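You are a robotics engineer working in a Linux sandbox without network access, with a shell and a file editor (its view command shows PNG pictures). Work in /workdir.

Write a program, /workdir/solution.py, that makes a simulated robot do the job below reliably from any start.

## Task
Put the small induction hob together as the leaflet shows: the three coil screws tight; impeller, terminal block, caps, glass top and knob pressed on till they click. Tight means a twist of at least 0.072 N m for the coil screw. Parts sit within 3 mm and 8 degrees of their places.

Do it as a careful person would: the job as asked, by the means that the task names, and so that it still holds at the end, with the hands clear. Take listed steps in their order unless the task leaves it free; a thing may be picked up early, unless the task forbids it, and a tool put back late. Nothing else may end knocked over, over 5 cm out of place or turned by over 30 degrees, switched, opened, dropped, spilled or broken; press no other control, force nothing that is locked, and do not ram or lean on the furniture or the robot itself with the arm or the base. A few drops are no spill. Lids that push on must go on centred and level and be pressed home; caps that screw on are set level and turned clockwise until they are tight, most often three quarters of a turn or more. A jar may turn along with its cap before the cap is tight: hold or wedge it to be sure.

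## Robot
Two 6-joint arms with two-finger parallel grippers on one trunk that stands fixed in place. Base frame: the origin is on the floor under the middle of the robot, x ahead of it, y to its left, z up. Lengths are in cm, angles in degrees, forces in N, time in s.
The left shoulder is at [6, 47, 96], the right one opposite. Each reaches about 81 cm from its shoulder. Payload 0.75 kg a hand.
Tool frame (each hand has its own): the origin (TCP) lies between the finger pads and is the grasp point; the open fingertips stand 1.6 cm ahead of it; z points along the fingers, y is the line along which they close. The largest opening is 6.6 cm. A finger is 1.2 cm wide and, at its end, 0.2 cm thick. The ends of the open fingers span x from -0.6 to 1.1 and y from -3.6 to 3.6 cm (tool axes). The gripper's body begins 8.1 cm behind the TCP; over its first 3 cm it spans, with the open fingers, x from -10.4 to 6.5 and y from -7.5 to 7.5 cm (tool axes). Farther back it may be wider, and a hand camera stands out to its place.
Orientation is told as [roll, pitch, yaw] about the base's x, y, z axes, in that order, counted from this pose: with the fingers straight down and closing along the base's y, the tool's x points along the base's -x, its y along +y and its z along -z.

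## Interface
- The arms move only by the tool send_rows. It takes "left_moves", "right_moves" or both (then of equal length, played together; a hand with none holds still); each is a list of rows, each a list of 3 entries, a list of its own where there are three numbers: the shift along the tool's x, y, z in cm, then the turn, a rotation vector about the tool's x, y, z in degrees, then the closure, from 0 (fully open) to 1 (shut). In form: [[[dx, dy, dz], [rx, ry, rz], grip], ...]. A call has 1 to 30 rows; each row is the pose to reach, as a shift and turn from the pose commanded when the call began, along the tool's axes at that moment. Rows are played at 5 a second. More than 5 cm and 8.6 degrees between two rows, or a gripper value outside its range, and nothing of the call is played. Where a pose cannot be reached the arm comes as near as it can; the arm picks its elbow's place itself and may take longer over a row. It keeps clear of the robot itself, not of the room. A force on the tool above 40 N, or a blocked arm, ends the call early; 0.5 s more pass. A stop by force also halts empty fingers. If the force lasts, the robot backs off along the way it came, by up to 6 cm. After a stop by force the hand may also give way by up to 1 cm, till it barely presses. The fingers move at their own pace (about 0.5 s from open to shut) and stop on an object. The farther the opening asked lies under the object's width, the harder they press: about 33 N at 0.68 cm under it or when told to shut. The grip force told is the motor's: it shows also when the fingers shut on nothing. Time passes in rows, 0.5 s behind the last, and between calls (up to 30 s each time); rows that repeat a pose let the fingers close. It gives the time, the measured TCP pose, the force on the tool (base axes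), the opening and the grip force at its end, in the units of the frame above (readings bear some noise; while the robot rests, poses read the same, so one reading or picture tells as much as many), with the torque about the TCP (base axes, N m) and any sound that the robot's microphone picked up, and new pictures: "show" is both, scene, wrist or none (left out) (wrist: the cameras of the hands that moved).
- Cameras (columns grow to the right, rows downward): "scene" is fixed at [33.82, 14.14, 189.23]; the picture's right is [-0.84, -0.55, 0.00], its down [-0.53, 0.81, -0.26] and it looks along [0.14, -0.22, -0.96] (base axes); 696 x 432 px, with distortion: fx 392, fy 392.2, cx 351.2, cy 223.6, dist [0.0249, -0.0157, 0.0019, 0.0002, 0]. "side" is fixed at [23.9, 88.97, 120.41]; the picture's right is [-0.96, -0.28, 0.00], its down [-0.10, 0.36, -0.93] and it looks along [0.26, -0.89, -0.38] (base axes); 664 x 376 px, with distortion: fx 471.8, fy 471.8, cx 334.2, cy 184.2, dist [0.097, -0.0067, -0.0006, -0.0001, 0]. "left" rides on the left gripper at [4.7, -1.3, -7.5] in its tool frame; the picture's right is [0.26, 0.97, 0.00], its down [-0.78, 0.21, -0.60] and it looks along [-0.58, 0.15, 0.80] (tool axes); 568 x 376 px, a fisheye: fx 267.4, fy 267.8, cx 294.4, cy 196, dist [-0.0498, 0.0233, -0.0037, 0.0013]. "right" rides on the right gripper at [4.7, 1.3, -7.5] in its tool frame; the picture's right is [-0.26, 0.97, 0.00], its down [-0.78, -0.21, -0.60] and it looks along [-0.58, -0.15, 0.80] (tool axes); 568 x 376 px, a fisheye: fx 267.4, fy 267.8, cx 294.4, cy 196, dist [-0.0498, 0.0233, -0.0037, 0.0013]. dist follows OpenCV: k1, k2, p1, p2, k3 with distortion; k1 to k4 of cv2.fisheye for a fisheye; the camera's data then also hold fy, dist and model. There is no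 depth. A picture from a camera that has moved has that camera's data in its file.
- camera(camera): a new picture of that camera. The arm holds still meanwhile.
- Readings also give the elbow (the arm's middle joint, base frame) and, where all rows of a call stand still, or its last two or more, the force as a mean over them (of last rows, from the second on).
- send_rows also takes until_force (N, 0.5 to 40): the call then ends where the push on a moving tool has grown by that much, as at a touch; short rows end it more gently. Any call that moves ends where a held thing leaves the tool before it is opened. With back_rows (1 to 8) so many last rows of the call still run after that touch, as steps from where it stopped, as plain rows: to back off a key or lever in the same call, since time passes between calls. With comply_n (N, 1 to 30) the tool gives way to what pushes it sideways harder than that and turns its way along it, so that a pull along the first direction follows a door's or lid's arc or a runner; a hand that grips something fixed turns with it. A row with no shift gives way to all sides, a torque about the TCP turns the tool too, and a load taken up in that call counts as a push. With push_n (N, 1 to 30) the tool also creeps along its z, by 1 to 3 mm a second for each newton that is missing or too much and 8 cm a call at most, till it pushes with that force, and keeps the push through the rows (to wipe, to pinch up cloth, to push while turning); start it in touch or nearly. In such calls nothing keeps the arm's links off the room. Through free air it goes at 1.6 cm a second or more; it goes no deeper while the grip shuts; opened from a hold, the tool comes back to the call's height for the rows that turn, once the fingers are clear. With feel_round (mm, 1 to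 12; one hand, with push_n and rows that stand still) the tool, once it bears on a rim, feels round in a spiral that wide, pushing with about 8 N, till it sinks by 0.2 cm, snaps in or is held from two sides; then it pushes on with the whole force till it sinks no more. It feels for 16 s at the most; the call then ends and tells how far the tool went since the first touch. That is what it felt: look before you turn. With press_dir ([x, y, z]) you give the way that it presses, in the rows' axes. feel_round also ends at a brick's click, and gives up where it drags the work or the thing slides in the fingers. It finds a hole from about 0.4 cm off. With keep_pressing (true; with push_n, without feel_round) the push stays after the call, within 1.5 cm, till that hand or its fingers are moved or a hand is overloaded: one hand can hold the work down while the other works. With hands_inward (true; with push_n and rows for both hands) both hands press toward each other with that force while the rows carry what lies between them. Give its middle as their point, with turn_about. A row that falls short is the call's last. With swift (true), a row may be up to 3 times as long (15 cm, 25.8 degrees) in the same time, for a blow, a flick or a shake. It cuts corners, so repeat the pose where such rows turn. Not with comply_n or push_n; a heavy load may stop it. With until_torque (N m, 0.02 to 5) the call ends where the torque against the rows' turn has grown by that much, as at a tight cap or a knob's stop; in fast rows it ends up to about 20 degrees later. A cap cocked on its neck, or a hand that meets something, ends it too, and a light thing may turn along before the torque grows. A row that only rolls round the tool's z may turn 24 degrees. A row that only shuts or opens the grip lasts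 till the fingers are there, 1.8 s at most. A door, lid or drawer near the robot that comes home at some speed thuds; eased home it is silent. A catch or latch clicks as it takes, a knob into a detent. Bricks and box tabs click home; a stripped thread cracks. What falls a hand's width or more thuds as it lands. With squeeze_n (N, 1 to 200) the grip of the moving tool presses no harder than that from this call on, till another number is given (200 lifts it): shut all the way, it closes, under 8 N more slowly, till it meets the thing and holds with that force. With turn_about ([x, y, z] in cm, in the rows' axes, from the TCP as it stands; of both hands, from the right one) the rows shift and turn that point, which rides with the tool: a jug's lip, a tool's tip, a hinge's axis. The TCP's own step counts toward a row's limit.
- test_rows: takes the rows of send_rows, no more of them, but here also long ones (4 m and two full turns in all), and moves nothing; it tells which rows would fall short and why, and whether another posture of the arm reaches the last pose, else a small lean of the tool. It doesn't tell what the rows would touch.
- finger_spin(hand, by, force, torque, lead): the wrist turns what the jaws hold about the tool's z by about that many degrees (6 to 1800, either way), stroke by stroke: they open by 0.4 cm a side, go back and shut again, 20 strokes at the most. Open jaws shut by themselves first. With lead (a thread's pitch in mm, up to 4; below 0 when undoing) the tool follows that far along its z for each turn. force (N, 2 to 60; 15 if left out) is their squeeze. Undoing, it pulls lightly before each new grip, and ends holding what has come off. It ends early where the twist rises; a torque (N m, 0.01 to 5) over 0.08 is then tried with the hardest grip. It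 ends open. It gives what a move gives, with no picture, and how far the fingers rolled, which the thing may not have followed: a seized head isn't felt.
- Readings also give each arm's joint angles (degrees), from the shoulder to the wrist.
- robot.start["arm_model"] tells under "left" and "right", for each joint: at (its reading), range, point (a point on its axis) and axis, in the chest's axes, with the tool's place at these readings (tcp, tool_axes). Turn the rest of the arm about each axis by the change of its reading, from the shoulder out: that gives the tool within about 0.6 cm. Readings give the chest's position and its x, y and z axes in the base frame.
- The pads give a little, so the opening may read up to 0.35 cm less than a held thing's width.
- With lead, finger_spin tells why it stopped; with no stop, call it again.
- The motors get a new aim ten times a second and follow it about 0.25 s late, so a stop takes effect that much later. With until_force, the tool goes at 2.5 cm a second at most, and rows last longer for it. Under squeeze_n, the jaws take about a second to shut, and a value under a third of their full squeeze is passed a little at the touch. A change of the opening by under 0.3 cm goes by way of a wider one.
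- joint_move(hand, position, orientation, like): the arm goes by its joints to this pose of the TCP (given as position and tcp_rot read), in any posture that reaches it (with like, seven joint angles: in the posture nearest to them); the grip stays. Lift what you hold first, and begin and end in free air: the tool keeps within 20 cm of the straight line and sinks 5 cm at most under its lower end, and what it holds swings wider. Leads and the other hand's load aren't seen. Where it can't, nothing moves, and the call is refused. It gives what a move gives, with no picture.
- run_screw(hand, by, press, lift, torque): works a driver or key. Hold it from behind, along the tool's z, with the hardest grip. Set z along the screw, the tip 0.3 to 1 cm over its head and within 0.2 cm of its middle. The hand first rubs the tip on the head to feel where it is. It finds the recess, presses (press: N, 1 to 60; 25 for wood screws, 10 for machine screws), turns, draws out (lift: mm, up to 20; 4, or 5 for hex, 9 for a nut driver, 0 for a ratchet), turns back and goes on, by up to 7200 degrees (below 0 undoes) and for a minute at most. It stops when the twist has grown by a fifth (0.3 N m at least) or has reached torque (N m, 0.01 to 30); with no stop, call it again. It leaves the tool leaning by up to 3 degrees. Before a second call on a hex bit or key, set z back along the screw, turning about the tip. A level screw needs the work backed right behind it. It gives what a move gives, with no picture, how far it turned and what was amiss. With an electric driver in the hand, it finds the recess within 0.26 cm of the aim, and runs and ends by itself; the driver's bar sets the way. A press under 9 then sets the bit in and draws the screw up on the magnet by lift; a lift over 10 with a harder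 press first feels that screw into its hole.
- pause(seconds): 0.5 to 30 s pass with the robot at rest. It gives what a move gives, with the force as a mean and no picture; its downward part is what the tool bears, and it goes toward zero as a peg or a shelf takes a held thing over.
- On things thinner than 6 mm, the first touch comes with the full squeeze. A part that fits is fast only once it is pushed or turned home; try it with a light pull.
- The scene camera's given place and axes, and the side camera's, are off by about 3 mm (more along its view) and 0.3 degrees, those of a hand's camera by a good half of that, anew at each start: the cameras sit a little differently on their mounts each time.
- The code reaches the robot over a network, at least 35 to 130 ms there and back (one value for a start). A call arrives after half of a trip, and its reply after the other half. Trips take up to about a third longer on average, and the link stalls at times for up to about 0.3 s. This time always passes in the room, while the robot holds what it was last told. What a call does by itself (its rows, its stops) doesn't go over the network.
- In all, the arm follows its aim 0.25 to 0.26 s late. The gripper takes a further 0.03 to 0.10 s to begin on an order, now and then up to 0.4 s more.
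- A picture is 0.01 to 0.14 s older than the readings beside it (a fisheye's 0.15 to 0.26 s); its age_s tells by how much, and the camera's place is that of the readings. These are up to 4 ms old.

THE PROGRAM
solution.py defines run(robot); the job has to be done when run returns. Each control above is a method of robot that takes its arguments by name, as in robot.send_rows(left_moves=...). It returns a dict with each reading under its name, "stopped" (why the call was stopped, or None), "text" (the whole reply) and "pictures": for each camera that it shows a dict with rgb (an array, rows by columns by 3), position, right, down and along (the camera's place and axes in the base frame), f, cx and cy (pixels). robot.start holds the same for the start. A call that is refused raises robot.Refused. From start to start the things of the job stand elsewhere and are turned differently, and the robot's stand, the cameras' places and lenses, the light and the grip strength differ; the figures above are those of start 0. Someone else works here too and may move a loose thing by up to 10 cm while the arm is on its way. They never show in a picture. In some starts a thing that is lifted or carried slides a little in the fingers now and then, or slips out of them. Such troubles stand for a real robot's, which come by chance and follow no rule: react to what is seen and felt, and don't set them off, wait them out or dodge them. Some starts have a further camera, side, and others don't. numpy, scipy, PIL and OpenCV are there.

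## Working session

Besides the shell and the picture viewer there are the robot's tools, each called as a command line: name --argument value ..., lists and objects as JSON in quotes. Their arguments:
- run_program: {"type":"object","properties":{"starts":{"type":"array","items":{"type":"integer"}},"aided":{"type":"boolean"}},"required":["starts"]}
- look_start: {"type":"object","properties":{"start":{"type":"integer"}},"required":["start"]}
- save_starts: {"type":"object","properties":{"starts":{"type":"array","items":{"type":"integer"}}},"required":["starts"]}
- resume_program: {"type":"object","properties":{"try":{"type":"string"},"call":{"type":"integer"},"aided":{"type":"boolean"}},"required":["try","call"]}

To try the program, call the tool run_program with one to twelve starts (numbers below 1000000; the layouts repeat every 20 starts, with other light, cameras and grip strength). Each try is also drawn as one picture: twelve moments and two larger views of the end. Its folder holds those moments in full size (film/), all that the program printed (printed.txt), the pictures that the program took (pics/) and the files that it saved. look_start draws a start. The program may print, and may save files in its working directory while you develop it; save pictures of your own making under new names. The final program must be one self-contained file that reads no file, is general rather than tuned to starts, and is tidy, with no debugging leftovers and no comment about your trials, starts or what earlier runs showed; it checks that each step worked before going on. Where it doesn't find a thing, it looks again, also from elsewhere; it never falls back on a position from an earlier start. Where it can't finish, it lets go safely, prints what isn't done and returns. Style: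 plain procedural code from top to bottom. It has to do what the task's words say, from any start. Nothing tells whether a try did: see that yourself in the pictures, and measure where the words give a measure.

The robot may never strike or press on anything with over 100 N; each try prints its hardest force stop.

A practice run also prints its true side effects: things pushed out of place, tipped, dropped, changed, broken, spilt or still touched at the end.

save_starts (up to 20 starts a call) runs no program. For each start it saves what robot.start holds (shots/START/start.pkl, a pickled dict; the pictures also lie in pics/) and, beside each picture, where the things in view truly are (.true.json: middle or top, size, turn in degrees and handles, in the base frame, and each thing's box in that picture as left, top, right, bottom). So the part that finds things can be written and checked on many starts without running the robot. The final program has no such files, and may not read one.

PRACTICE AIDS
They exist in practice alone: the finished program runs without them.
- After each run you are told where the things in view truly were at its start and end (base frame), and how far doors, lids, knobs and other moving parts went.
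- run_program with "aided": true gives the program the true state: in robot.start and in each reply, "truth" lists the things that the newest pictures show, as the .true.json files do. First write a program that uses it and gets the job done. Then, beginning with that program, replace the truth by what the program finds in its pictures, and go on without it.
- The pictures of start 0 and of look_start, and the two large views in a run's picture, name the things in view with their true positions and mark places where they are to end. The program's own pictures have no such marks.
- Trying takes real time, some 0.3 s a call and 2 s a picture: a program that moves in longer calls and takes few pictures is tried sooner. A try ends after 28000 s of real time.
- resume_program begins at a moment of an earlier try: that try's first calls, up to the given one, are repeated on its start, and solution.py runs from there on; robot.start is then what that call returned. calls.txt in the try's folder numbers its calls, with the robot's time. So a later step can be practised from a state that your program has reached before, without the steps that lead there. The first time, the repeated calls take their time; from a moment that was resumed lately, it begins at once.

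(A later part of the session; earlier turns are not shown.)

```bash
cd /workdir && grep "SETBACK\|heard: pop\|DOUBT" runs/059_*/notes.txt | cut -c1-220
```

```text
runs/059_start37/notes.txt:2282 c1491 v164 SETBACK stopped in row 2 (right hand): the held thing left the tool; the commanded pose is now the measured one 
runs/059_start38/notes.txt:939 c605 v80 SETBACK the spring is not where it was 
runs/059_start39/notes.txt:2489 c1640 v183 SETBACK the knob is not where it was 
runs/059_start40/notes.txt:159 c72 v25 SETBACK there is no way to get the terminal block to its seat 
runs/059_start41/notes.txt:1005 c701 v89 DOUBT
runs/059_start41/notes.txt:1757 c1225 v139 SETBACK the screwdriver has shifted in the hand 
runs/059_start41/notes.txt:2622 c1787 v201 SETBACK stopped in row 10 (left hand): the held thing left the tool; the commanded pose is now the measured one 
runs/059_start42/notes.txt:920 c646 v84 SETBACK the spring is not where it was 
runs/059_start43/notes.txt:2426 c1646 v181 SETBACK stopped in row 7 (right hand): the force on the tool passed its limit at 40 N (the readings are from after the stop); the commanded pose is now the measured one 
runs/059_start44/notes.txt:1537 c1074 v128 SETBACK stopped in row 7 (left hand): the held thing left the tool; the commanded pose is now the measured one 
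runs/059_start45/notes.txt:554 c369 v51 SETBACK the air baffle does not go in 
runs/059_start45/notes.txt:755 c524 v72 SETBACK the air baffle does not go in 
runs/059_start45/notes.txt:1466 c1040 v132 SETBACK the fingers landed on the coil 
runs/059_start45/notes.txt:1582 c1107 v148 DOUBT
runs/059_start45/notes.txt:2122 c1485 v184 SETBACK the screwdriver has shifted in the hand 
runs/059_start45/notes.txt:2755 c1888 v225 SETBACK stopped in row 6 (left hand): the force on the tool passed its limit at 40 N (the readings are from after the stop); the commanded pose is now the measured one 
runs/059_start45/notes.txt:2839 c1932 v238 SETBACK stopped in row 1 (left hand): the force on the tool passed its limit at 40 N (the readings are from after the stop); the commanded pose is now the measured one 
runs/059_start45/notes.txt:2924 c1976 v251 SETBACK stopped in row 1 (left hand): the force on the tool passed its limit at 42 N (the readings are from after the stop); the commanded pose is now the measured one 
runs/059_start45/notes.txt:3010 c2020 v264 SETBACK stopped in row 1 (left hand): the force on the tool passed its limit at 40 N (the readings are from after the stop); the commanded pose is now the measured one 
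runs/059_start45/notes.txt:3094 c2064 v277 SETBACK stopped in row 1 (left hand): the force on the tool passed its limit at 40 N (the readings are from after the stop); the commanded pose is now the measured one 
runs/059_start46/notes.txt:719 c484 v67 SETBACK the cap has slid in the fingers 
runs/059_start46/notes.txt:1095 c751 v103 SETBACK stopped in row 9 (right hand): the held thing left the tool; the commanded pose is now the measured one 
runs/059_start46/notes.txt:1277 c839 v139 SETBACK the coil is nowhere to be seen 
runs/059_start46/notes.txt:1474 c926 v175 SETBACK the coil is nowhere to be seen 
runs/059_start46/notes.txt:1674 c1013 v211 SETBACK the coil is nowhere to be seen 
runs/059_start46/notes.txt:1870 c1100 v247 SETBACK the coil is nowhere to be seen 
```

```bash
cd /workdir && cat src/a_math.py src/b2_kit.py src/c_arm.py
```

```text
import functools
import itertools
from collections import namedtuple
from types import SimpleNamespace

import cv2
import numpy as np
from scipy.optimize import least_squares
from scipy.spatial.distance import cdist
from scipy.spatial.transform import Rotation

# ----------------------------------------------------------------------------
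# Poses (4 x 4 matrices; centimetres and degrees throughout)
# ----------------------------------------------------------------------------

inv = np.linalg.inv
norm = np.linalg.norm


def shift(x=0.0, y=0.0, z=0.0):
    pose = np.eye(4)
    pose[:3, 3] = x, y, z
    return pose


def turn(x=0.0, y=0.0, z=0.0):
    """Rotation by a rotation vector."""
    pose = np.eye(4)
    pose[:3, :3] = cv2.Rodrigues(np.radians([x, y, z]))[0]
    return pose


def nudge(six):
    """Pose from a shift and a rotation vector."""
    pose = turn(*six[3:])
    pose[:3, 3] = six[:3]
    return pose


def six_of(pose):
    """Shift and rotation vector of a pose."""
    return np.r_[pose[:3, 3], Rotation.from_matrix(pose[:3, :3]).as_rotvec(degrees=True)]


def carry(pose, points):
    return np.asarray(points, float) @ pose[:3, :3].T + pose[:3, 3]


def wrap(angle, period=360.0):
    return (angle + period / 2) % period - period / 2


def bearing(vector):
    return np.degrees(np.arctan2(vector[1], vector[0]))


def yaw_of(pose):
    return np.degrees(np.arctan2(pose[1, 0] - pose[0, 1], pose[0, 0] + pose[1, 1]))


def tilt_of(pose):
    return np.degrees(np.arccos(np.clip(pose[2, 2], -1, 1)))


def polar(radius, angle):
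    return radius * np.array([np.cos(np.radians(angle)), np.sin(np.radians(angle))])


# ----------------------------------------------------------------------------
# The kit: each shape stands on its own origin, the way it sits in the hob
# ----------------------------------------------------------------------------

COIL_MIDDLE = np.array([2.5, 0.0])
FAN_MIDDLE = (9.2, -7.5)
STRIP_X, SHAFT_Y, STUD_YS = -11.8, -4.8, (5.5, 2.9)
COIL_ANGLES = (0, 120, 240)
COIL_POSTS = [COIL_MIDDLE + polar(8, angle) for angle in COIL_ANGLES]
MODULE_PEGS = [(8.0, -1.9), (2.4, 9.5)]
STRIP_PEGS = [(STRIP_X, 7.7), (STRIP_X, -7.7)]
HANDLE_X = 0.9
WALL = SimpleNamespace(x=14.38, y=11.88, top=4.8, bottom=0.9, floor=1.2)

BOARD = [block(0, 0, 19, 45, -1.2, 0, "to")]
BASE = [
    block(0, 0, WALL.x, WALL.y, WALL.bottom, WALL.top - 0.2, "r", 1.0),
    block(0, 0, WALL.x, WALL.y, WALL.bottom, WALL.floor, "o"),
    *[block(side * WALL.x, 0, 0.12, 12, WALL.bottom, WALL.top - 0.2, "o") for side in (1, -1)],
    *[block(0, side * WALL.y, 14.5, 0.12, WALL.bottom, WALL.top - 0.2, "o") for side in (1, -1)],
    *[circle(*FAN_MIDDLE, radius, WALL.floor) for radius in (1.5, 1.78, 2.13, 2.41, 2.78, 3.05)],
    *[drum(*post, 0.66, WALL.floor, 3.6) for post in COIL_POSTS],
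    *[circle(*post, 0.21, 3.6) for post in COIL_POSTS],
    *[block(*(post + polar(0.98, angle + side)), 0.5, 0.06, 3.4, 4.0, "to", yaw=angle)
      for post, angle in zip(COIL_POSTS, COIL_ANGLES) for side in (90, -90)],
    *[block(2.5, -7.5 + side * 2.9, 0.5, 0.43, WALL.floor, 2.35) for side in (1, -1)],
    *[drum(x, y, 0.2, 1.2, 1.9, "so") for x, y in ((12.2, -4.5), (6.2, -10.5), (12.2, 8.1), (12.2, 5.9))],
    *[drum(x, y, 0.6, WALL.floor, 1.45, "to") for x, y in MODULE_PEGS],
    *[drum(10.4 - x, y, 0.5, WALL.floor, 1.45, "to") for x, y in MODULE_PEGS],
    *[drum(x, y, 0.6, WALL.floor, 3.95) for x, y in STRIP_PEGS],
    *[drum(*peg, 0.23, z, z + 0.7, "s") for pegs, z in ((MODULE_PEGS, 1.5), (STRIP_PEGS, 3.95)) for peg in pegs],
    block(STRIP_X, 0, 0.6, 5.5, WALL.floor, 3.95),
]
GLASS = [
    block(0, 0, 14.4, 12, 0.65, 2.55, "tbo", 1.2),
    *[block(HANDLE_X, side * 12.8, 2.47, 0.75, 1.2, 2.3, "to", 0.3) for side in (1, -1)],
    circle(*COIL_MIDDLE, 7.25, 2.55), circle(*COIL_MIDDLE, 7.0, 2.55), *[circle(STRIP_X, y, 0.9, 2.55) for y in STUD_YS],
    circle(STRIP_X, SHAFT_Y, 0.48, 2.55), block(STRIP_X, -0.6, 0.95, 1.68, 2.55, 2.55, "t"),
]
DRIVER = [block(0, 1.7, 1.7, 1.7, 0, 1.6, "to", 0.8), block(0, -0.8, 1.35, 0.7, 0, 2.2, "to", 0.2),
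          block(0, -3.7, 0.25, 2.2, 0, 0.75, "to"), block(0, 1, 1.0, 2.0, 0, 3.3, "o")]
UPRIGHT_DRIVER = [
    drum(0, 0, 0.26, 0.05, 1.35, "bso"), drum(0, 0, 0.25, 1.35, 4.5, "so"), block(0, 0, 1.35, 1.3, 4.47, 5.5, "tbs", 1.05),
    block(0, 0, 1.68, 1.64, 6.9, 8.67, "ts", 1.25), drum(0, 0, 1.3, 4.47, 6.4, "o"), drum(0, 0, 1.62, 6.6, 9.0, "o"),
]
LYING = shift(0, -5.9, 0.42) @ turn(x=-82)
BELLY = 7.2
TERMINAL = [block(0, 0, 0.8, 1.8, 0, 1.2), block(0, 0, 0.7, 0.48, 1.2, 1.65),
            circle(0, 1.1, 0.24, 1.2), circle(0, -1.1, 0.24, 1.2)]
FAN_FRAME = [
    block(0, 0, 3.5, 3.5, 0, 0.3, "tbo", 0.4), drum(0, 0, 1.1, 0.3, 0.7), drum(0, 0, 3.3, 0.3, 1.65, "ts"),
    circle(0, 0, 3.03, 1.65), drum(0, 0, 0.2, 0.7, 1.6, "o"), circle(3, 3, 0.25, 0.3), circle(-3, -3, 0.25, 0.3),
    *[block(*polar(3.16, angle), 0.14, 0.85, 0.3, 1.65, "o", yaw=angle) for angle in range(0, 360, 30)],
]
BAFFLE = [block(0, 0, 0.17, 3, 0.8, 2.3, "tso"), block(0, 0, 0.17, 3, 0, 0.8, "o")]
IMPELLER = [drum(0, 0, 1.2, 0.85, 1.3, "to"), drum(0, 0, 2.8, 0.1, 0.85, "o")]
STRIP = [
    block(0, 0, 1.6, 8.5, 0, 0.16, "to"), block(0, -0.6, 0.72, 1.46, 0.16, 1.38), block(0, SHAFT_Y, 0.69, 0.7, 0.16, 0.73),
    drum(0, SHAFT_Y, 0.29, 0.73, 3.8, "so"), *[drum(0, y, 0.38, 0.16, 0.6, "so") for y in STUD_YS],
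    circle(0, 7.7, 0.24, 0.16), circle(0, -7.7, 0.24, 0.16),
]
MODULE = [
    block(0, 0, 3.6, 6.5, 0, 0.16, "to"), block(-0.53, -1.2, 2.15, 1.7, 0.16, 1.87),
    block(-1.43, -5, 1.6, 0.7, 0.16, 1.7), block(2.38, 4.4, 0.6, 1.4, 0.16, 1.55), drum(-0.43, 3, 1.28, 0.16, 1.0, "o"),
    circle(2.8, -5.7, 0.24, 0.16), circle(-2.8, 5.7, 0.24, 0.16),
]
CAP = [drum(0, 0, 0.6, 0, 1.08)]
SPRING = [drum(0, 0, 0.55, 0, 1.65)]
COIL = [
    drum(0, 0, 6.7, 0, 0.5, "tbo"), circle(0, 0, 2.3, 0.5), drum(0, 0, 1.5, 0.5, 1.2, "to"), circle(0, 0, 0.85, 1.2),
    *[block(*polar(7.7, angle), 1.2, 0.7, 0, 0.4, "tbo", yaw=angle) for angle in COIL_ANGLES],
    *[circle(*polar(8, angle), 0.24, 0.4) for angle in COIL_ANGLES],
    *[block(*polar(4.5, angle), 2.3, 0.28, 0.5, 0.8, "to", yaw=angle) for angle in range(0, 360, 60)],
]
SCREW = [circle(0, 0, 0.3, 1.17), drum(0, 0, 0.37, 0.95, 1.1, "b"), drum(0, 0, 0.38, 0.7, 0.95, "o"), drum(0, 0, 0.25, 0, 0.7, "bso")]
HOLDER = [drum(0, 0, 0.79, 0.12, 1.5), circle(0, 0, 0.39, 1.48)]
SENSOR = [drum(0, 0, 0.7, 1.28, 1.4, "to"), drum(0, 0, 0.8, 0.82, 1.28), drum(0, 0, 0.35, 0, 0.82, "o")]
KNOB = [drum(0, 0, 1.45, 0, 1.5)]

# Weights on the logarithms of red, green and blue that tell a part's colour from the board's.
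PALE, RED, WARM, ANY = (-5, 0, 5), (3, -3, 0), (3, 0, -3), None

# tip: where the fingertips go; yaws: the ways that the hand may face (None: the part may be turned at will);
# width and opening: of the jaws; lean: how far the hand may lean.
Grip = namedtuple("Grip", "tip yaws width opening lean", defaults=(35,))
ALL_ROUND = range(0, 360, 15)

# period: the turn after which it looks the same (0: round); feet: heights at which it may stand;
# rest: what it is laid out on.
Kind = namedtuple("Kind", "shape period tint grips feet rest", defaults=((), (0,), ()))


def slats(half_length, offset):
    return [block(0, side * offset, half_length, 0.25, -1, 0, "o") for side in (1, -1)]


# In the order in which they are looked for.
KINDS = {
    "glass top": Kind(GLASS, 360, ANY),
    "base": Kind(BASE, 360, ANY),
    "coil": Kind(COIL, 120, ANY, [Grip((0, 0, 0.62), ALL_ROUND, 2.95, 3.8)], (1, 0), slats(7.4, 4.5)),
    "power module": Kind(MODULE, 360, ANY, [Grip((-0.53, -1.2, 0.7), (90, -90), 4.35, 5.3)], (1, 0), slats(2.9, 3.64)),
    "key strip": Kind(STRIP, 360, ANY, [Grip((0, -0.6, 0.4), (90, -90), 1.4, 2.3)], (1, 0), slats(1.3, 4.76)),
    "fan frame": Kind(FAN_FRAME, 180, WARM, [Grip((*polar(3.13, angle), 0.55), (angle + 90, angle - 90), 0.25, 1.4)
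                                             for angle in range(0, 360, 30)]),
    "screwdriver": Kind(DRIVER, 360, ANY),
    "knob": Kind(KNOB, 0, PALE, [Grip((0, 0, 0.4), ALL_ROUND, 2.85, 3.8)]),
    "impeller": Kind(IMPELLER, 0, PALE, [Grip((0, 0, 0.9), None, 2.3, 3.2)]),
    "terminal block": Kind(TERMINAL, 180, WARM, [Grip((0, 0, 0.35), (0, 180), 3.55, 4.5), Grip((0, 0, 0.35), (90, -90), 1.55, 2.4)]),
    "air baffle": Kind(BAFFLE, 180, PALE, [Grip((0, 0, 1.1), (90, -90), 0.2, 1.4)], rest=[block(0, 0, 0.9, 3.8, 0, 0.8, "o")]),
    "sensor holder": Kind(HOLDER, 0, PALE, [Grip((0, 0, 0.85), None, 1.5, 2.4)]),
    "heat sensor": Kind(SENSOR, 0, PALE, [Grip((0, 0, 0.98), None, 1.45, 2.4)], (0.1,), [block(0, 0, 1.1, 1.1, -0.1, 0.8, "o")]),
    "cap": Kind(CAP, 0, RED, [Grip((0, 0, 0.3), None, 1.1, 1.9)]),
    "spring": Kind(SPRING, 0, PALE, [Grip((0, 0, 0.6), None, 1.1, 1.9)]),
    "screw": Kind(SCREW, 0, PALE, [Grip((0, 0, 0.8), None, 0.8, 1.5, 14)], rest=[block(0, 0, 1, 1.5, 0, 0.5, "o")]),
}
COUNTS = {"cap": 4, "spring": 2, "screw": 3}

# The leaflet's steps inside the base: the part, its seat, and how it is made fast.
STEPS = [
    ("terminal block", (12.2, 7, WALL.floor), "click"),
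    ("fan frame", (*FAN_MIDDLE, WALL.floor), "set"),
    ("air baffle", (2.5, -7.5, WALL.floor), "set"),
    ("impeller", (*FAN_MIDDLE, WALL.floor + 0.8), "click"),
    ("power module", (5.2, 3.8, 1.47), "set"),
    ("key strip", (STRIP_X, 0, 3.95), "set"),
    *[("cap", (*peg, 4.11), "click") for peg in STRIP_PEGS],
    *[("cap", (*peg, 1.63), "click") for peg in MODULE_PEGS],
    *[("spring", (STRIP_X, y, 4.11), "set") for y in STUD_YS],
    ("coil", (*COIL_MIDDLE, 3.6), "set"),
    *[("screw", (*COIL_POSTS[number], 3.5), "set") for number in (1, 0, 2)],
    *[("screwdriver", (*COIL_POSTS[number], 3.1), "drive") for number in (0, 2, 1)],
    ("sensor holder", (*COIL_MIDDLE, 4.0), "set"),
    ("heat sensor", (*COIL_MIDDLE, 4.65), "set"),
]


# ----------------------------------------------------------------------------
# Arms: kinematics, errors of the readings, and moves through the joints' friction
# ----------------------------------------------------------------------------

UPPER_ARM = (5.955, 0.0, 30.0)
FOREARM = 30.0
HAND = 19.97
REACH = 59.6
DOWN = np.diag([-1.0, 1.0, -1.0, 1.0])
FINGERTIP = np.array([0.24, 0.0, 1.58])

# Lead of the command over the reading, for a joint that turns back and one that turns on,
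# and its growth as the arm stretches out.
LEAD = np.array([[-0.2, -1.45, -0.85, -0.2, -0.2, -0.3], [0.2, -0.1, 0.1, 0.2, 0.15, 0.3]])
LEAD_GROWTH = np.array([[0, -0.95, -0.35, 0, 0, 0], [0, -0.2, 0.15, 0, 0, 0]])

# N cm per degree that a joint is held back from its command.
STIFFNESS = np.array([140, 420, 460, 55, 100, 30])

# Waist and elbow answer small commands worst.
STICKY = [0, 2]

arms = {}

# catches: how many have been heard to snap in and not to pop out again.
link = SimpleNamespace(robot=None, time=0.0, catches=0)


class Setback(Exception):
    """A step did not come off."""


def forward(arm, q):
    elbow = shift(*arm.shoulder) @ turn(z=q[0]) @ turn(y=q[1]) @ shift(*UPPER_ARM) @ turn(y=q[2])
    return elbow @ shift(z=FOREARM) @ turn(z=q[3]) @ turn(y=q[4]) @ turn(z=q[5]) @ shift(z=HAND)


def wrist_of(arm, pose):
    """The wrist's place at true poses of the tool, counted from the shoulder."""
    return pose[..., :3, 3] - HAND * pose[..., :3, 2] - arm.shoulder - arm.errors[6:9]


def joints_for(arm, pose):
    wrist, upper = pose[:3, 3] - HAND * pose[:3, 2] - arm.shoulder, norm(UPPER_ARM)
    crank = bearing(UPPER_ARM[::-2])
    cosine = (wrist @ wrist - upper ** 2 - FOREARM ** 2) / (2 * upper * FOREARM)
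    bend = np.degrees(np.arccos(np.clip(cosine, -1, 1)))
    waist = bearing(wrist)
    pitch = bearing((wrist[2], norm(wrist[:2]))) - bearing(polar(FOREARM, bend) + (upper, 0))
    hand = (turn(z=waist) @ turn(y=pitch + bend)).T @ pose
    return np.array([waist, pitch - crank, bend + crank, bearing(hand[:, 2]), tilt_of(hand),
                     bearing((-hand[2, 0], hand[2, 1]))])


def true_pose(arm, q):
    """Where the tool truly is at these joint readings."""
    return shift(*arm.errors[6:9]) @ forward(arm, q + arm.errors[:6])


def reading_for(arm, pose):
    """The joint readings at which the tool truly has this pose."""
    return joints_for(arm, shift(*-arm.errors[6:9]) @ pose) - arm.errors[:6]


def within_reach(arm, pose):
    """The pose, drawn toward the shoulder as far as it has to be."""
    wrist = wrist_of(arm, pose)
    excess = norm(wrist[:2]) - np.sqrt(REACH ** 2 - wrist[2] ** 2)
    return shift(*polar(-max(excess, 0), bearing(wrist))) @ pose


def tip_of(pose):
    return pose[..., :3, :3] @ FINGERTIP + pose[..., :3, 3]


def pose_read(reply, hand):
    pose = shift(*reply[hand + "_position"])
    pose[:3, :3] = Rotation.from_euler("xyz", reply[hand + "_tcp_rot"], degrees=True).as_matrix()
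    return pose @ DOWN


def take_readings(reply):
    link.time = reply["time"]
    link.catches += reply["text"].count("snap") - reply["text"].count(" pop")
    for hand, arm in arms.items():
        arm.q = joints_for(arm, pose_read(reply, hand))
        arm.pose = true_pose(arm, arm.q)
        arm.gap = reply[hand + "_finger_gap"]
        arm.grip_force = reply[hand + "_gripper_force"]
        arm.force = np.array(reply.get(hand + "_mean force", reply[hand + "_ft_force"]))


def connect(robot):
    link.robot = robot
    for hand in ("left", "right"):
        shoulder = np.round(robot.start["chest position"], 1) + robot.start["arm_model"][hand]["point"][1]
        arms[hand] = SimpleNamespace(name=hand, shoulder=shoulder, errors=np.zeros(15), grip=0.0, load=np.zeros(3),
                                     command=None, held=None, lead_fix=np.zeros((2, 6)),
                                     mount=inv(pose_read(robot.start, hand)) @ given_pose(robot.start["pictures"][hand]))
    take_readings(robot.start)


def lead_to(arm, q):
    """The joint command that brings the arm to these readings against its friction and its load."""
    arm.edge = np.clip(arm.edge + (q - arm.aim) / 0.06, 0, 1)
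    arm.aim = q
    stretch = (norm(wrist_of(arm, forward(arm, q))[:2]) - 35) / 20
    back, on = LEAD + stretch * LEAD_GROWTH + arm.lead_fix
    command = q + back + (on - back) * arm.edge
    if arm.load.any():
        levers = np.degrees([tip_of(forward(arm, q + step)) - tip_of(forward(arm, q)) for step in np.eye(6)])
        command += levers @ arm.load / STIFFNESS
    return command


def regain(arm):
    """Make the commanded pose known again, as it is not at first and after a stop."""
    if arm.command is None:
        arm.aim, arm.edge = arm.q, np.full(6, 0.5)
        command = forward(arm, lead_to(arm, arm.q))
        angles = Rotation.from_matrix((command @ DOWN)[:3, :3]).as_euler("xyz", degrees=True)
        take_readings(link.robot.joint_move(hand=arm.name, position=command[:3, 3].tolist(), orientation=angles.tolist()))
        arm.command = command


def aimed(arm):
    """The true pose that the arm was last sent to."""
    regain(arm)
    return true_pose(arm, arm.aim)


def row_of(arm, step):
    return [step[:3].round(3).tolist(), step[3:].round(3).tolist(), arm.grip]


def follow(paths, **options):
    """Play lists of true poses, about one row each, with one hand or both; gives the last reply."""
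    moving = [arms[hand] for hand in paths]
    for arm in moving:
        regain(arm)
    rows = [[arm.command for arm in moving]]
    for poses in zip(*paths.values()):
        last = rows[-1]
        steps = np.array([six_of(inv(start) @ forward(arm, lead_to(arm, reading_for(arm, pose))))
                          for arm, start, pose in zip(moving, last, poses)])
        count = int((norm(steps.reshape(-1, 2, 3), axis=2) / (4.7, 8.3)).max()) + 1
        rows += [[start @ nudge(step * (i + 1) / count) for start, step in zip(last, steps)] for i in range(count)]
    for chunk in np.array_split(rows[1:], np.ceil((len(rows) - 1) / 24)):
        moves = {}
        for arm, poses in zip(moving, chunk.swapaxes(0, 1)):
            steps = [six_of(inv(arm.command) @ pose).round(2) for pose in poses]
            moves[arm.name + "_moves"] = [row_of(arm, step) for step in steps]
            arm.command = arm.command @ nudge(steps[-1])
        reply = link.robot.send_rows(**moves, **options)
        take_readings(reply)
        if reply["stopped"] or "out of reach" in reply["text"]:
            for arm in moving:
                arm.command, arm.load = None, np.zeros(3)
            raise Setback(reply["stopped"] or "out of reach")
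    return reply


def easing(length):
    """Shares of a way that is so many full rows long, with ever shorter rows at its end."""
    left, step = [0.0], 0.08
    while left[-1] + 1.2 * step < length:
        left.append(left[-1] + step)
        step = min(2.3 * step, 1)
    return 1 - np.array(left[::-1]) / max(length, 1e-6)


def way_between(arm, start, goal, step):
    """Poses along which the wrist goes straight in plan, the tool climbs evenly and its roll stays clear of the stops."""
    ends = []
    for end in (start, goal):
        heading = bearing(wrist_of(arm, end))
        lean = polar(tilt_of(end @ DOWN), bearing(end[:, 2]) - 90)
        yaw = yaw_of(turn(*-lean) @ end @ DOWN)
        ends.append(np.r_[carry(end, (0, 0, -HAND))[:2], end[2, 3], lean, heading + wrap(yaw - heading)])
    change = ends[1] - ends[0]
    poses = []
    for share in easing(max(norm((goal - start)[:3, 3]) / step, norm(change[3:]) / 7.5)):
        x, y, z, *lean, yaw = ends[0] + share * change
        pose = shift(x, y) @ turn(*lean) @ turn(z=yaw) @ DOWN @ shift(z=HAND)
        poses.append(within_reach(arm, shift(z=z - pose[2, 3]) @ pose))
    return poses


def go(arm, pose, step=3.0):
    follow({arm.name: way_between(arm, aimed(arm), pose, step)})


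def go_through(stops, step=3.0):
    """Take one hand or both, in step, through equally many poses."""
    paths = {hand: [aimed(arms[hand])] for hand in stops}
    for goals in zip(*stops.values()):
        ways = [way_between(arms[hand], paths[hand][-1], goal, step) for hand, goal in zip(stops, goals)]
        count = max(map(len, ways))
        for hand, way in zip(stops, ways):
            paths[hand] += way + way[-1:] * (count - len(way))
    follow({hand: path[1:] for hand, path in paths.items()})


def stay(arm, rows=1, **options):
    return follow({arm.name: [aimed(arm)] * rows}, **options)


def roll(arm, by, step=22.5, about=(0, 0, 0), sway=0.0, **options):
    """Roll the hand clockwise about the line from its wrist to a point in its frame, toward which it sways by
    a distance meanwhile; gives whether the torque stopped it."""
    regain(arm)
    axis = np.add(about, (0, 0, HAND))
    steps = [shift(z=-HAND) @ turn(*share * by * axis / norm(axis)) @ turn(y=np.degrees(share * sway / axis[2])) @ shift(z=HAND)
             for share in np.linspace(0, 1, int(abs(by) / step) + 2)[1:]]
    reply = link.robot.send_rows(**{arm.name + "_moves": [row_of(arm, six_of(step)) for step in steps]}, **options)
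    take_readings(reply)
    arm.aim, arm.command = arm.q, None if reply["stopped"] else arm.command @ steps[-1]
    if reply["stopped"] and "torque grew" not in reply["stopped"]:
        raise Setback(reply["stopped"])
    return bool(reply["stopped"])


def working_point(arm, pose):
    """The foot of what the hand holds, or else its fingertips, at this pose of the tool."""
    return tip_of(pose) if arm.held is None else (pose @ arm.held)[:3, 3]


def miss(arm, pose):
    """How far the working point is from where this pose has it."""
    return working_point(arm, arm.pose) - working_point(arm, pose)


def learn_lead(arm):
    """After a move through free air: correct the lead by what the joints that were to turn fell short."""
    short = np.clip(arm.aim - arm.q, -0.8, 0.8) * (abs(arm.edge - 0.5) > 0.05)
    arm.lead_fix = np.clip(0.97 * arm.lead_fix + short * (0.15 + 0.27 * np.array([1 - arm.edge, arm.edge])), -1.5, 1.5)
    arm.aim = arm.q


def creep(arm, pose):
    """Make a short move in which the hand tilts a little about its working point, so that the sticky joints can rest."""
    pivot = shift(*working_point(arm, pose))

    def tilted(angles):
        return pivot @ turn(*angles) @ inv(pivot) @ pose

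    angles = least_squares(lambda angles: (reading_for(arm, tilted(angles)) - arm.aim)[STICKY], (0, 0)).x
    arm.edge[STICKY] = 0.5
    follow({arm.name: [tilted(angles.clip(-2, 2))]})


def home_in(arm, pose, heights):
    """Come down through free air to these heights over a pose, correcting on the way."""
    for height in heights:
        learn_lead(arm)
        creep(arm, shift(z=height) @ pose)
    for tolerance in (0.08, 0.1, 0.12):
        if arm.force[2] < 6 and norm(miss(arm, shift(z=heights[-1]) @ pose) * (1, 1, 0.2 if heights[-1] else 0.6)) > tolerance:
            learn_lead(arm)
            creep(arm, shift(z=heights[-1]) @ pose)


def lower(arm, pose):
    """Go down through a pose in short steps till something bears the hand; gives how far above the pose that is."""
    height, push, free = miss(arm, pose)[2], 0.0, max(arm.force[2], 2)
    while push < 4 and height > -1.4:
        arm.aim, arm.load = arm.q, np.array([0, 0, -push])
        creep(arm, shift(z=height - 0.25) @ pose)
        before, height = height, miss(arm, pose)[2]
        push = max(push + 8 * (0.2 - before + height), -0.5)
        if arm.force[2] > free + 3.5 and before - height < 0.15:
            break
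    arm.aim, arm.load = arm.q, np.zeros(3)
    note("lowered", push, miss(arm, pose), arm.force)
    return height


def relax(hands):
    """Leave the joints to their friction where they are, so that the hands neither push nor rise."""
    for arm in hands:
        arm.aim, arm.edge, arm.load = arm.q, np.full(6, 0.5), np.array([0, 0, -1.8])
    follow({arm.name: [aimed(arm)] for arm in hands})


def closure(gap):
    return float(np.clip(1 - gap / 6.58, 0, 1))


def set_gap(hands, gap, force=200):
    for arm in hands:
        arm.grip = closure(gap)
    follow({arm.name: [aimed(arm)] * 2 for arm in hands}, squeeze_n=force)


def hand_at(tip, yaw, lean=0.0):
    """Tool pose with the fingertips at a point, its camera facing along yaw, leaning that way."""
    return shift(*tip) @ turn(z=yaw) @ turn(y=-lean) @ DOWN @ shift(*-FINGERTIP)
```

```bash
cd /workdir && cat src/h_fit.py src/k_run.py
```

```text
# ----------------------------------------------------------------------------
# Picking parts up and setting them in
# ----------------------------------------------------------------------------

# Where a seat may truly lie, beside the place that the pictures give.
SPOTS = 0.05 * np.array(list(itertools.product(range(-7, 8), repeat=2)))


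def refit_part(part, views, spread):
    before = part.pose
    support = refit(part, views, np.multiply(spread, (1, 1, 1, 1, 1, bool(KINDS[part.name].period) + 1e-4)), bench.things + bench.rests)
    note("refit", part.name, round(support, 2), six_of(inv(before) @ part.pose))
    return support


def stood_up(pose, point):
    """A pose, turned upright about one of its points."""
    return shift(*carry(pose, point)) @ turn(z=yaw_of(pose)) @ inv(shift(*point))


def pick_up(part, arm, grip, hold):
    """Look closely where a part is, grip it, a little higher if the jaws meet its rest, and lift it;
    a round one that leans is first drawn upright in a loose grip."""
    leaning = not KINDS[part.name].period and tilt_of(part.pose)

    def gripping_pose():
        return (stood_up(part.pose, grip.tip) if leaning else part.pose) @ hold

    arm.grip = closure(grip.opening)
    travel({arm.name: shift(z=3.5) @ gripping_pose()})
    if refit_part(part, [look(arm)], FLAT) < 0.4:
        raise Setback(f"the {part.name} is not where it was")
    goal = gripping_pose()
    learn_lead(arm)
    go(arm, shift(z=2) @ goal, 1.5)
    for heights in (1.5, 0.9, 0.4, 0), (0.4, 0), (0.4, 0):
        home_in(arm, goal, heights)
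        note("at grasp", miss(arm, goal), arm.force)
        if norm(miss(arm, goal)) > 0.35:
            raise Setback(f"the fingers landed on the {part.name}")
        set_gap([arm], 0, 6)
        note("soft", arm.gap, arm.grip_force)
        if arm.gap < grip.width + 0.4:
            break
        set_gap([arm], grip.opening)
        goal = shift(z=0.1) @ goal
    if leaning > 10:
        goal = stood_up(part.pose, (0, 0, 0)) @ hold
        home_in(arm, goal, (0,))
    set_gap([arm], 0)
    note("closed", miss(arm, goal), arm.gap)
    if abs(arm.gap - grip.width) > 0.15:
        raise Setback(f"the fingers missed the {part.name}")
    arm.held = shift(*-(miss(arm, goal) @ goal[:3, :3]) * (1, 0, 1)) @ inv(hold)
    arm.aim = arm.q
    creep(arm, shift(z=0.8) @ arm.pose)
    go(arm, shift(z=3) @ goal, 0.7)


def see_in_hand(arm, part):
    """Correct a held part's pose, as it can shift and swing between the pads; gives the view with the part masked."""
    view, pivot = look(arm), shift(*FINGERTIP - (0, 0, 0.4))
    loose = KINDS[part.name].period > 0

    def fit(slip, sink, sway, swing, handicap):
        def arrange(numbers):
            part.pose = view.tool.pose @ pivot @ nudge(numbers) @ turn(y=swing) @ inv(pivot) @ arm.held

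        arrange(np.zeros(6))
        adjust([sighting(view, part, bench.things)], arrange, (slip, 0.03, sink, 0.3 + loose, sway, 0.01 + 2 * loose))
        return support_of([sighting(view, part, bench.things)]) - handicap, part.pose

    if part.name == "screw":
        fits = [fit(0.12, 0.08, 4, swing, abs(swing) / 250) for swing in range(-20, 21, 10)]
    else:
        fits = [fit(0.15, 0.08, 1 + 3 * loose, 0, 0), fit(0.5, 0.4, 6, 0, 0.12)]
    support, part.pose = max(fits, key=lambda fit: fit[0])
    note("in hand", round(support, 2), six_of(inv(view.tool.pose @ pivot) @ part.pose @ inv(arm.held) @ pivot), np.array([fit[0] for fit in fits]))
    arm.held = inv(view.tool.pose) @ part.pose
    if support < 0.25:
        raise Setback(f"the {part.name} is not seen in the hand")
    return blank_out([view], [part])[0]


def press(arm, catches):
    """Press down harder and harder till more than so many catches hold."""
    for force in (8, 13, 18, 23):
        if link.catches <= catches:
            arm.load = np.array([0, 0, -force])
            follow({arm.name: [shift(z=min(miss(arm, aimed(arm))[2], 0) - 0.04) @ aimed(arm)] * 2})
            note("press", force, tip_of(arm.pose), arm.force, link.catches - catches)
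    arm.load = np.zeros(3)


def press_on(point):
    """Press with shut fingers on a point of the hob, if a hand gets there."""
    base, catches = bench.base, link.catches
    yaws, leans = np.transpose(list(itertools.product(ALL_ROUND, LEANS)))
    holds = np.array([grasp(point, yaw, lean) for yaw, lean in zip(yaws, leans)])
    clear = clearance(shift(z=0.2) @ base.pose @ holds, 0, bench.things) > 0
    costs = {hand: np.where(clear, strain(arm, base.pose @ holds) + (leans / 18) ** 2, np.inf) for hand, arm in arms.items()}
    hand = min(costs, key=lambda hand: costs[hand].min())
    if costs[hand].min() < np.inf:
        arm, hold = arms[hand], holds[costs[hand].argmin()]
        arm.grip = 1.0
        travel({hand: shift(z=3) @ base.pose @ hold})
        confirm(base, [look(arm)])
        home_in(arm, base.pose @ hold, (2.2, 1.4, 0.8))
        lower(arm, base.pose @ hold)
        press(arm, catches)
        let_go([arm], 0)


def mend_catches():
    """Press the caps home again if a catch has been heard to pop."""
    for name, place, _ in STEPS:
        if name == "cap" and link.catches < bench.catches:
            press_on(np.add(place, (0, 0, 1.2)))
    if link.catches < bench.catches:
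        raise Setback("a catch has come undone")


def jiggle(arm):
    """Shake the wrist a little while the hand bears down, so that its part drops the last bit."""
    wrist, arm.load = arm.pose @ shift(z=-HAND), np.array([0, 0, -4])
    sways = [(*polar(0.3, angle), 1.5 * np.sin(np.radians(angle * 2 / 3))) for angle in range(0, 1080, 70)]
    follow({arm.name: [wrist @ turn(*sway) @ shift(z=HAND) for sway in [*sways, (0, 0, 0)]]})
    arm.load = np.zeros(3)


def seating_pose(arm, place):
    """The tool's pose that has the held part at a place, leaning about its foot as far as the arm's reach demands."""
    goal, foot = place @ inv(arm.held), shift(*place[:3, 3])
    x, y = np.degrees((within_reach(arm, goal) - goal)[:2, 3] / HAND)
    return foot @ turn(-y, x) @ inv(foot) @ goal


def hover_over(arm, part, seat):
    """Bring a held part close over its seat, looking at both on the way; gives the tool's pose that seats it."""
    base = bench.base
    views = [see_in_hand(arm, part)]
    confirm(base, views, 0.15)
    learn_lead(arm)
    go(arm, shift(z=2.1) @ seating_pose(arm, base.pose @ seat), 1.5)
    confirm(base, [*views, see_in_hand(arm, part)], 0.15)
    mark()
    goal = seating_pose(arm, base.pose @ seat)
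    askew = np.radians(tilt_of(inv(base.pose) @ goal @ arm.held)) * radius_of(part.shape)
    note("room", clearance(goal[None], arm.gap, [base]), strain(arm, goal), askew)
    if askew > 0.15 or clearance(goal[None], arm.gap, [base])[0] < -0.2 or tip_of(inv(arm.held))[2] < -0.1:
        raise Setback(f"the {part.name} has slid in the fingers")
    return goal


def likeliest(tried):
    """Where a seat most likely lies, given the spots at which the part has not gone in."""
    odds = np.exp(-0.5 * (norm(SPOTS, axis=1) / 0.12) ** 2)
    for spot in tried:
        odds *= 1 - 0.7 * np.exp(-0.5 * (norm(SPOTS - spot, axis=1) / 0.09) ** 2)
    return SPOTS[odds.argmax()]


def set_in(arm, part, seat, how):
    """Lower a held part till it sits, trying next to each spot where it does not, and press it home if it is one that clicks."""
    catches, tried = link.catches, []
    travel({arm.name: shift(z=4) @ bench.base.pose @ seat @ inv(arm.held)})
    for _ in range(4):
        goal, heights = hover_over(arm, part, seat), (1.8, 1.4)
        for _ in range(3):
            aim = shift(*likeliest(tried)) @ goal
            home_in(arm, aim, heights)
            height = lower(arm, aim)
            if height < 0.42 and how == "click":
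                press(arm, catches)
                note("seated", miss(arm, goal))
                if link.catches > catches:
                    return
            elif height < 0.42:
                jiggle(arm)
                note("seated", miss(arm, goal))
                if not KINDS[part.name].period or miss(arm, goal)[2] < 0.16 + 0.02 * len(tried):
                    return
            tried.append(miss(arm, goal)[:2])
            heights = (height + 0.7, height + 0.35)
        go(arm, shift(z=3.5) @ goal, 1)
    raise Setback(f"the {part.name} does not go in")


def sits_right(arm, part, seat, tolerance):
    """Look whether a part that has been let go sits in its place, and how it lies if it does not."""
    view = look(arm)
    part.pose = bench.base.pose @ seat
    confirm(bench.base, [view], 0.15)
    place = part.pose = bench.base.pose @ seat
    fits = [(refit_part(part, [view], (0.1, 0.1, 0.15, 2, 2, 2)) + 0.1, part.pose)]
    if fits[0][0] < 0.65:
        for tilt in [(0, 0), *[polar(lean, angle) for lean in (15, 32) for angle in range(0, 360, 30)]]:
            part.pose = place @ shift(z=0.4) @ turn(*tilt)
            fits.append((refit(part, [view], (0.04, 0.04, 0.15, 6, 6, 1), bench.things), part.pose))
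    support, part.pose = max(fits, key=lambda fit: fit[0])
    mark()
    error = six_of(inv(place) @ part.pose)
    note("sits", support, error)
    if support < 0.5:
        raise Setback(f"the {part.name} is not seen in its place")
    askew = np.radians(norm(error[3:5])) * radius_of(part.shape)
    return norm(error[:3]) < tolerance and norm(error[3:]) < 8 and askew < 1.4 * tolerance


def set_down(arm, place):
    """Stand what the hand holds at a place."""
    goal = place @ inv(arm.held)
    travel({arm.name: shift(z=2) @ goal})
    home_in(arm, goal, (1.6, 1.2))
    lower(arm, goal)


def fit_part(name, place, how):
    part, seat = next_of(name, bench.things), shift(*place)
    ways = ways_to_fit(part, seat, bench.base.shape, bench.things + bench.rests)
    costs = [way.cost + strain(way.arm, bench.base.pose @ seat @ way.put) for way in ways]
    if min(costs, default=np.inf) == np.inf:
        raise Setback(f"there is no way to get the {name} to its seat")
    way = ways[np.argmin(costs)]
    arm = way.arm
    note("----", name, arm.name, round(tilt_of(way.take @ DOWN)), min(costs))
    source, hold, catches = part.pose @ way.take @ inv(way.put), way.take, link.catches
    for tolerance in (0.2, 0.22, 0.25, 0.3):
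        pick_up(part, arm, way.grip, hold)
        arm.held = arm.held @ hold @ inv(way.put)
        try:
            set_in(arm, part, seat, how)
        except Setback:
            if arm.gap > way.grip.width / 2:
                set_down(arm, source)
            part.pose = source
            raise
        let_go([arm], way.grip.opening)
        part.pose, hold = bench.base.pose @ seat, way.put
        if link.catches > catches if how == "click" else sits_right(arm, part, seat, tolerance):
            build_in(part, place, how)
            return
        note("DOUBT")
    raise Setback(f"the {name} does not sit right")


def build_in(part, place, how):
    """From now on the part counts as a piece of the base."""
    bench.things = [thing for thing in bench.things if thing is not part]
    bench.base.shape = bench.base.shape + moved(part.shape, *place)
    bench.catches += how == "click"


# ----------------------------------------------------------------------------
# The whole job
# ----------------------------------------------------------------------------

def do_step(number):
    """Bring the base to where one of the steps inside it can be done, and do that step."""
    name, place, how = STEPS[number]
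    mend_catches()
    if number not in bench.stations:
        bench.stations = dict(enumerate(plan_stations(STEPS[number:]), number))
        note("stations", *[six_of(station)[[0, 1, 5]].round() for station in bench.stations.values()])
    move_base(bench.stations[number])
    if how == "drive":
        tighten(place)
    else:
        fit_part(name, place, how)


def lay_driver_aside():
    move_driver(nearest_arm(bench.driver), beside_board(bench.driver_home))


def put_driver_back():
    move_driver(nearest_arm(bench.driver), bench.driver_home)


def withdraw():
    """Open the fingers and take both hands clear of everything."""
    for arm in arms.values():
        let_go([arm], arm.gap + 0.9)
    if bench.board:
        travel({})


def take_stock():
    """After a setback: find out anew where everything on the board is."""
    if bench.things:
        views, before = look_over(), bench.board.pose
        refit(bench.board, views, (0.5, 0.5, 0.001, 0.001, 0.001, 1), bench.things)
        note("board", six_of(inv(before) @ bench.board.pose))
        for rest in bench.rests:
            rest.pose = bench.board.pose @ inv(before) @ rest.pose
        locate_surely([thing for thing in bench.things if thing.pose[2, 3] > level() - 0.6], views)
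        square_up()
        bench.stations = {}


def persevere(task, action, *arguments):
    """Try an action several times; gives whether it came off."""
    for attempt in range(5):
        try:
            if attempt:
                withdraw()
                take_stock()
            action(*arguments)
            return True
        except Exception as setback:
            print(f"Could not {task}: {setback}.")
            note("SETBACK", setback, "" if isinstance(setback, Setback) else traceback.format_exc())
    return False


def list_tasks():
    return [
        ("find the parts", survey),
        ("slide the glass top aside", put_glass_aside),
        *[("tighten a screw" if how == "drive" else f"fit the {name}", do_step, number) for number, (name, _, how) in enumerate(STEPS)],
        ("lay the screwdriver aside", lay_driver_aside),
        ("set the glass top on", fit_glass),
        ("press the glass top home", press_glass_home),
        ("fit the knob", fit_part, "knob", (STRIP_X, SHAFT_Y, 6.9), "click"),
        ("put the screwdriver back", put_driver_back),
        ("take the hands clear", withdraw),
    ]


def run(robot):
    connect(robot)
    tasks = list_tasks()
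    while tasks and persevere(*tasks[0]):
        tasks.pop(0)
    if tasks:
        persevere(*tasks.pop())
    print("Not done: " + ", ".join(task[0] for task in tasks) + "." if tasks else "The hob is put together.")
```

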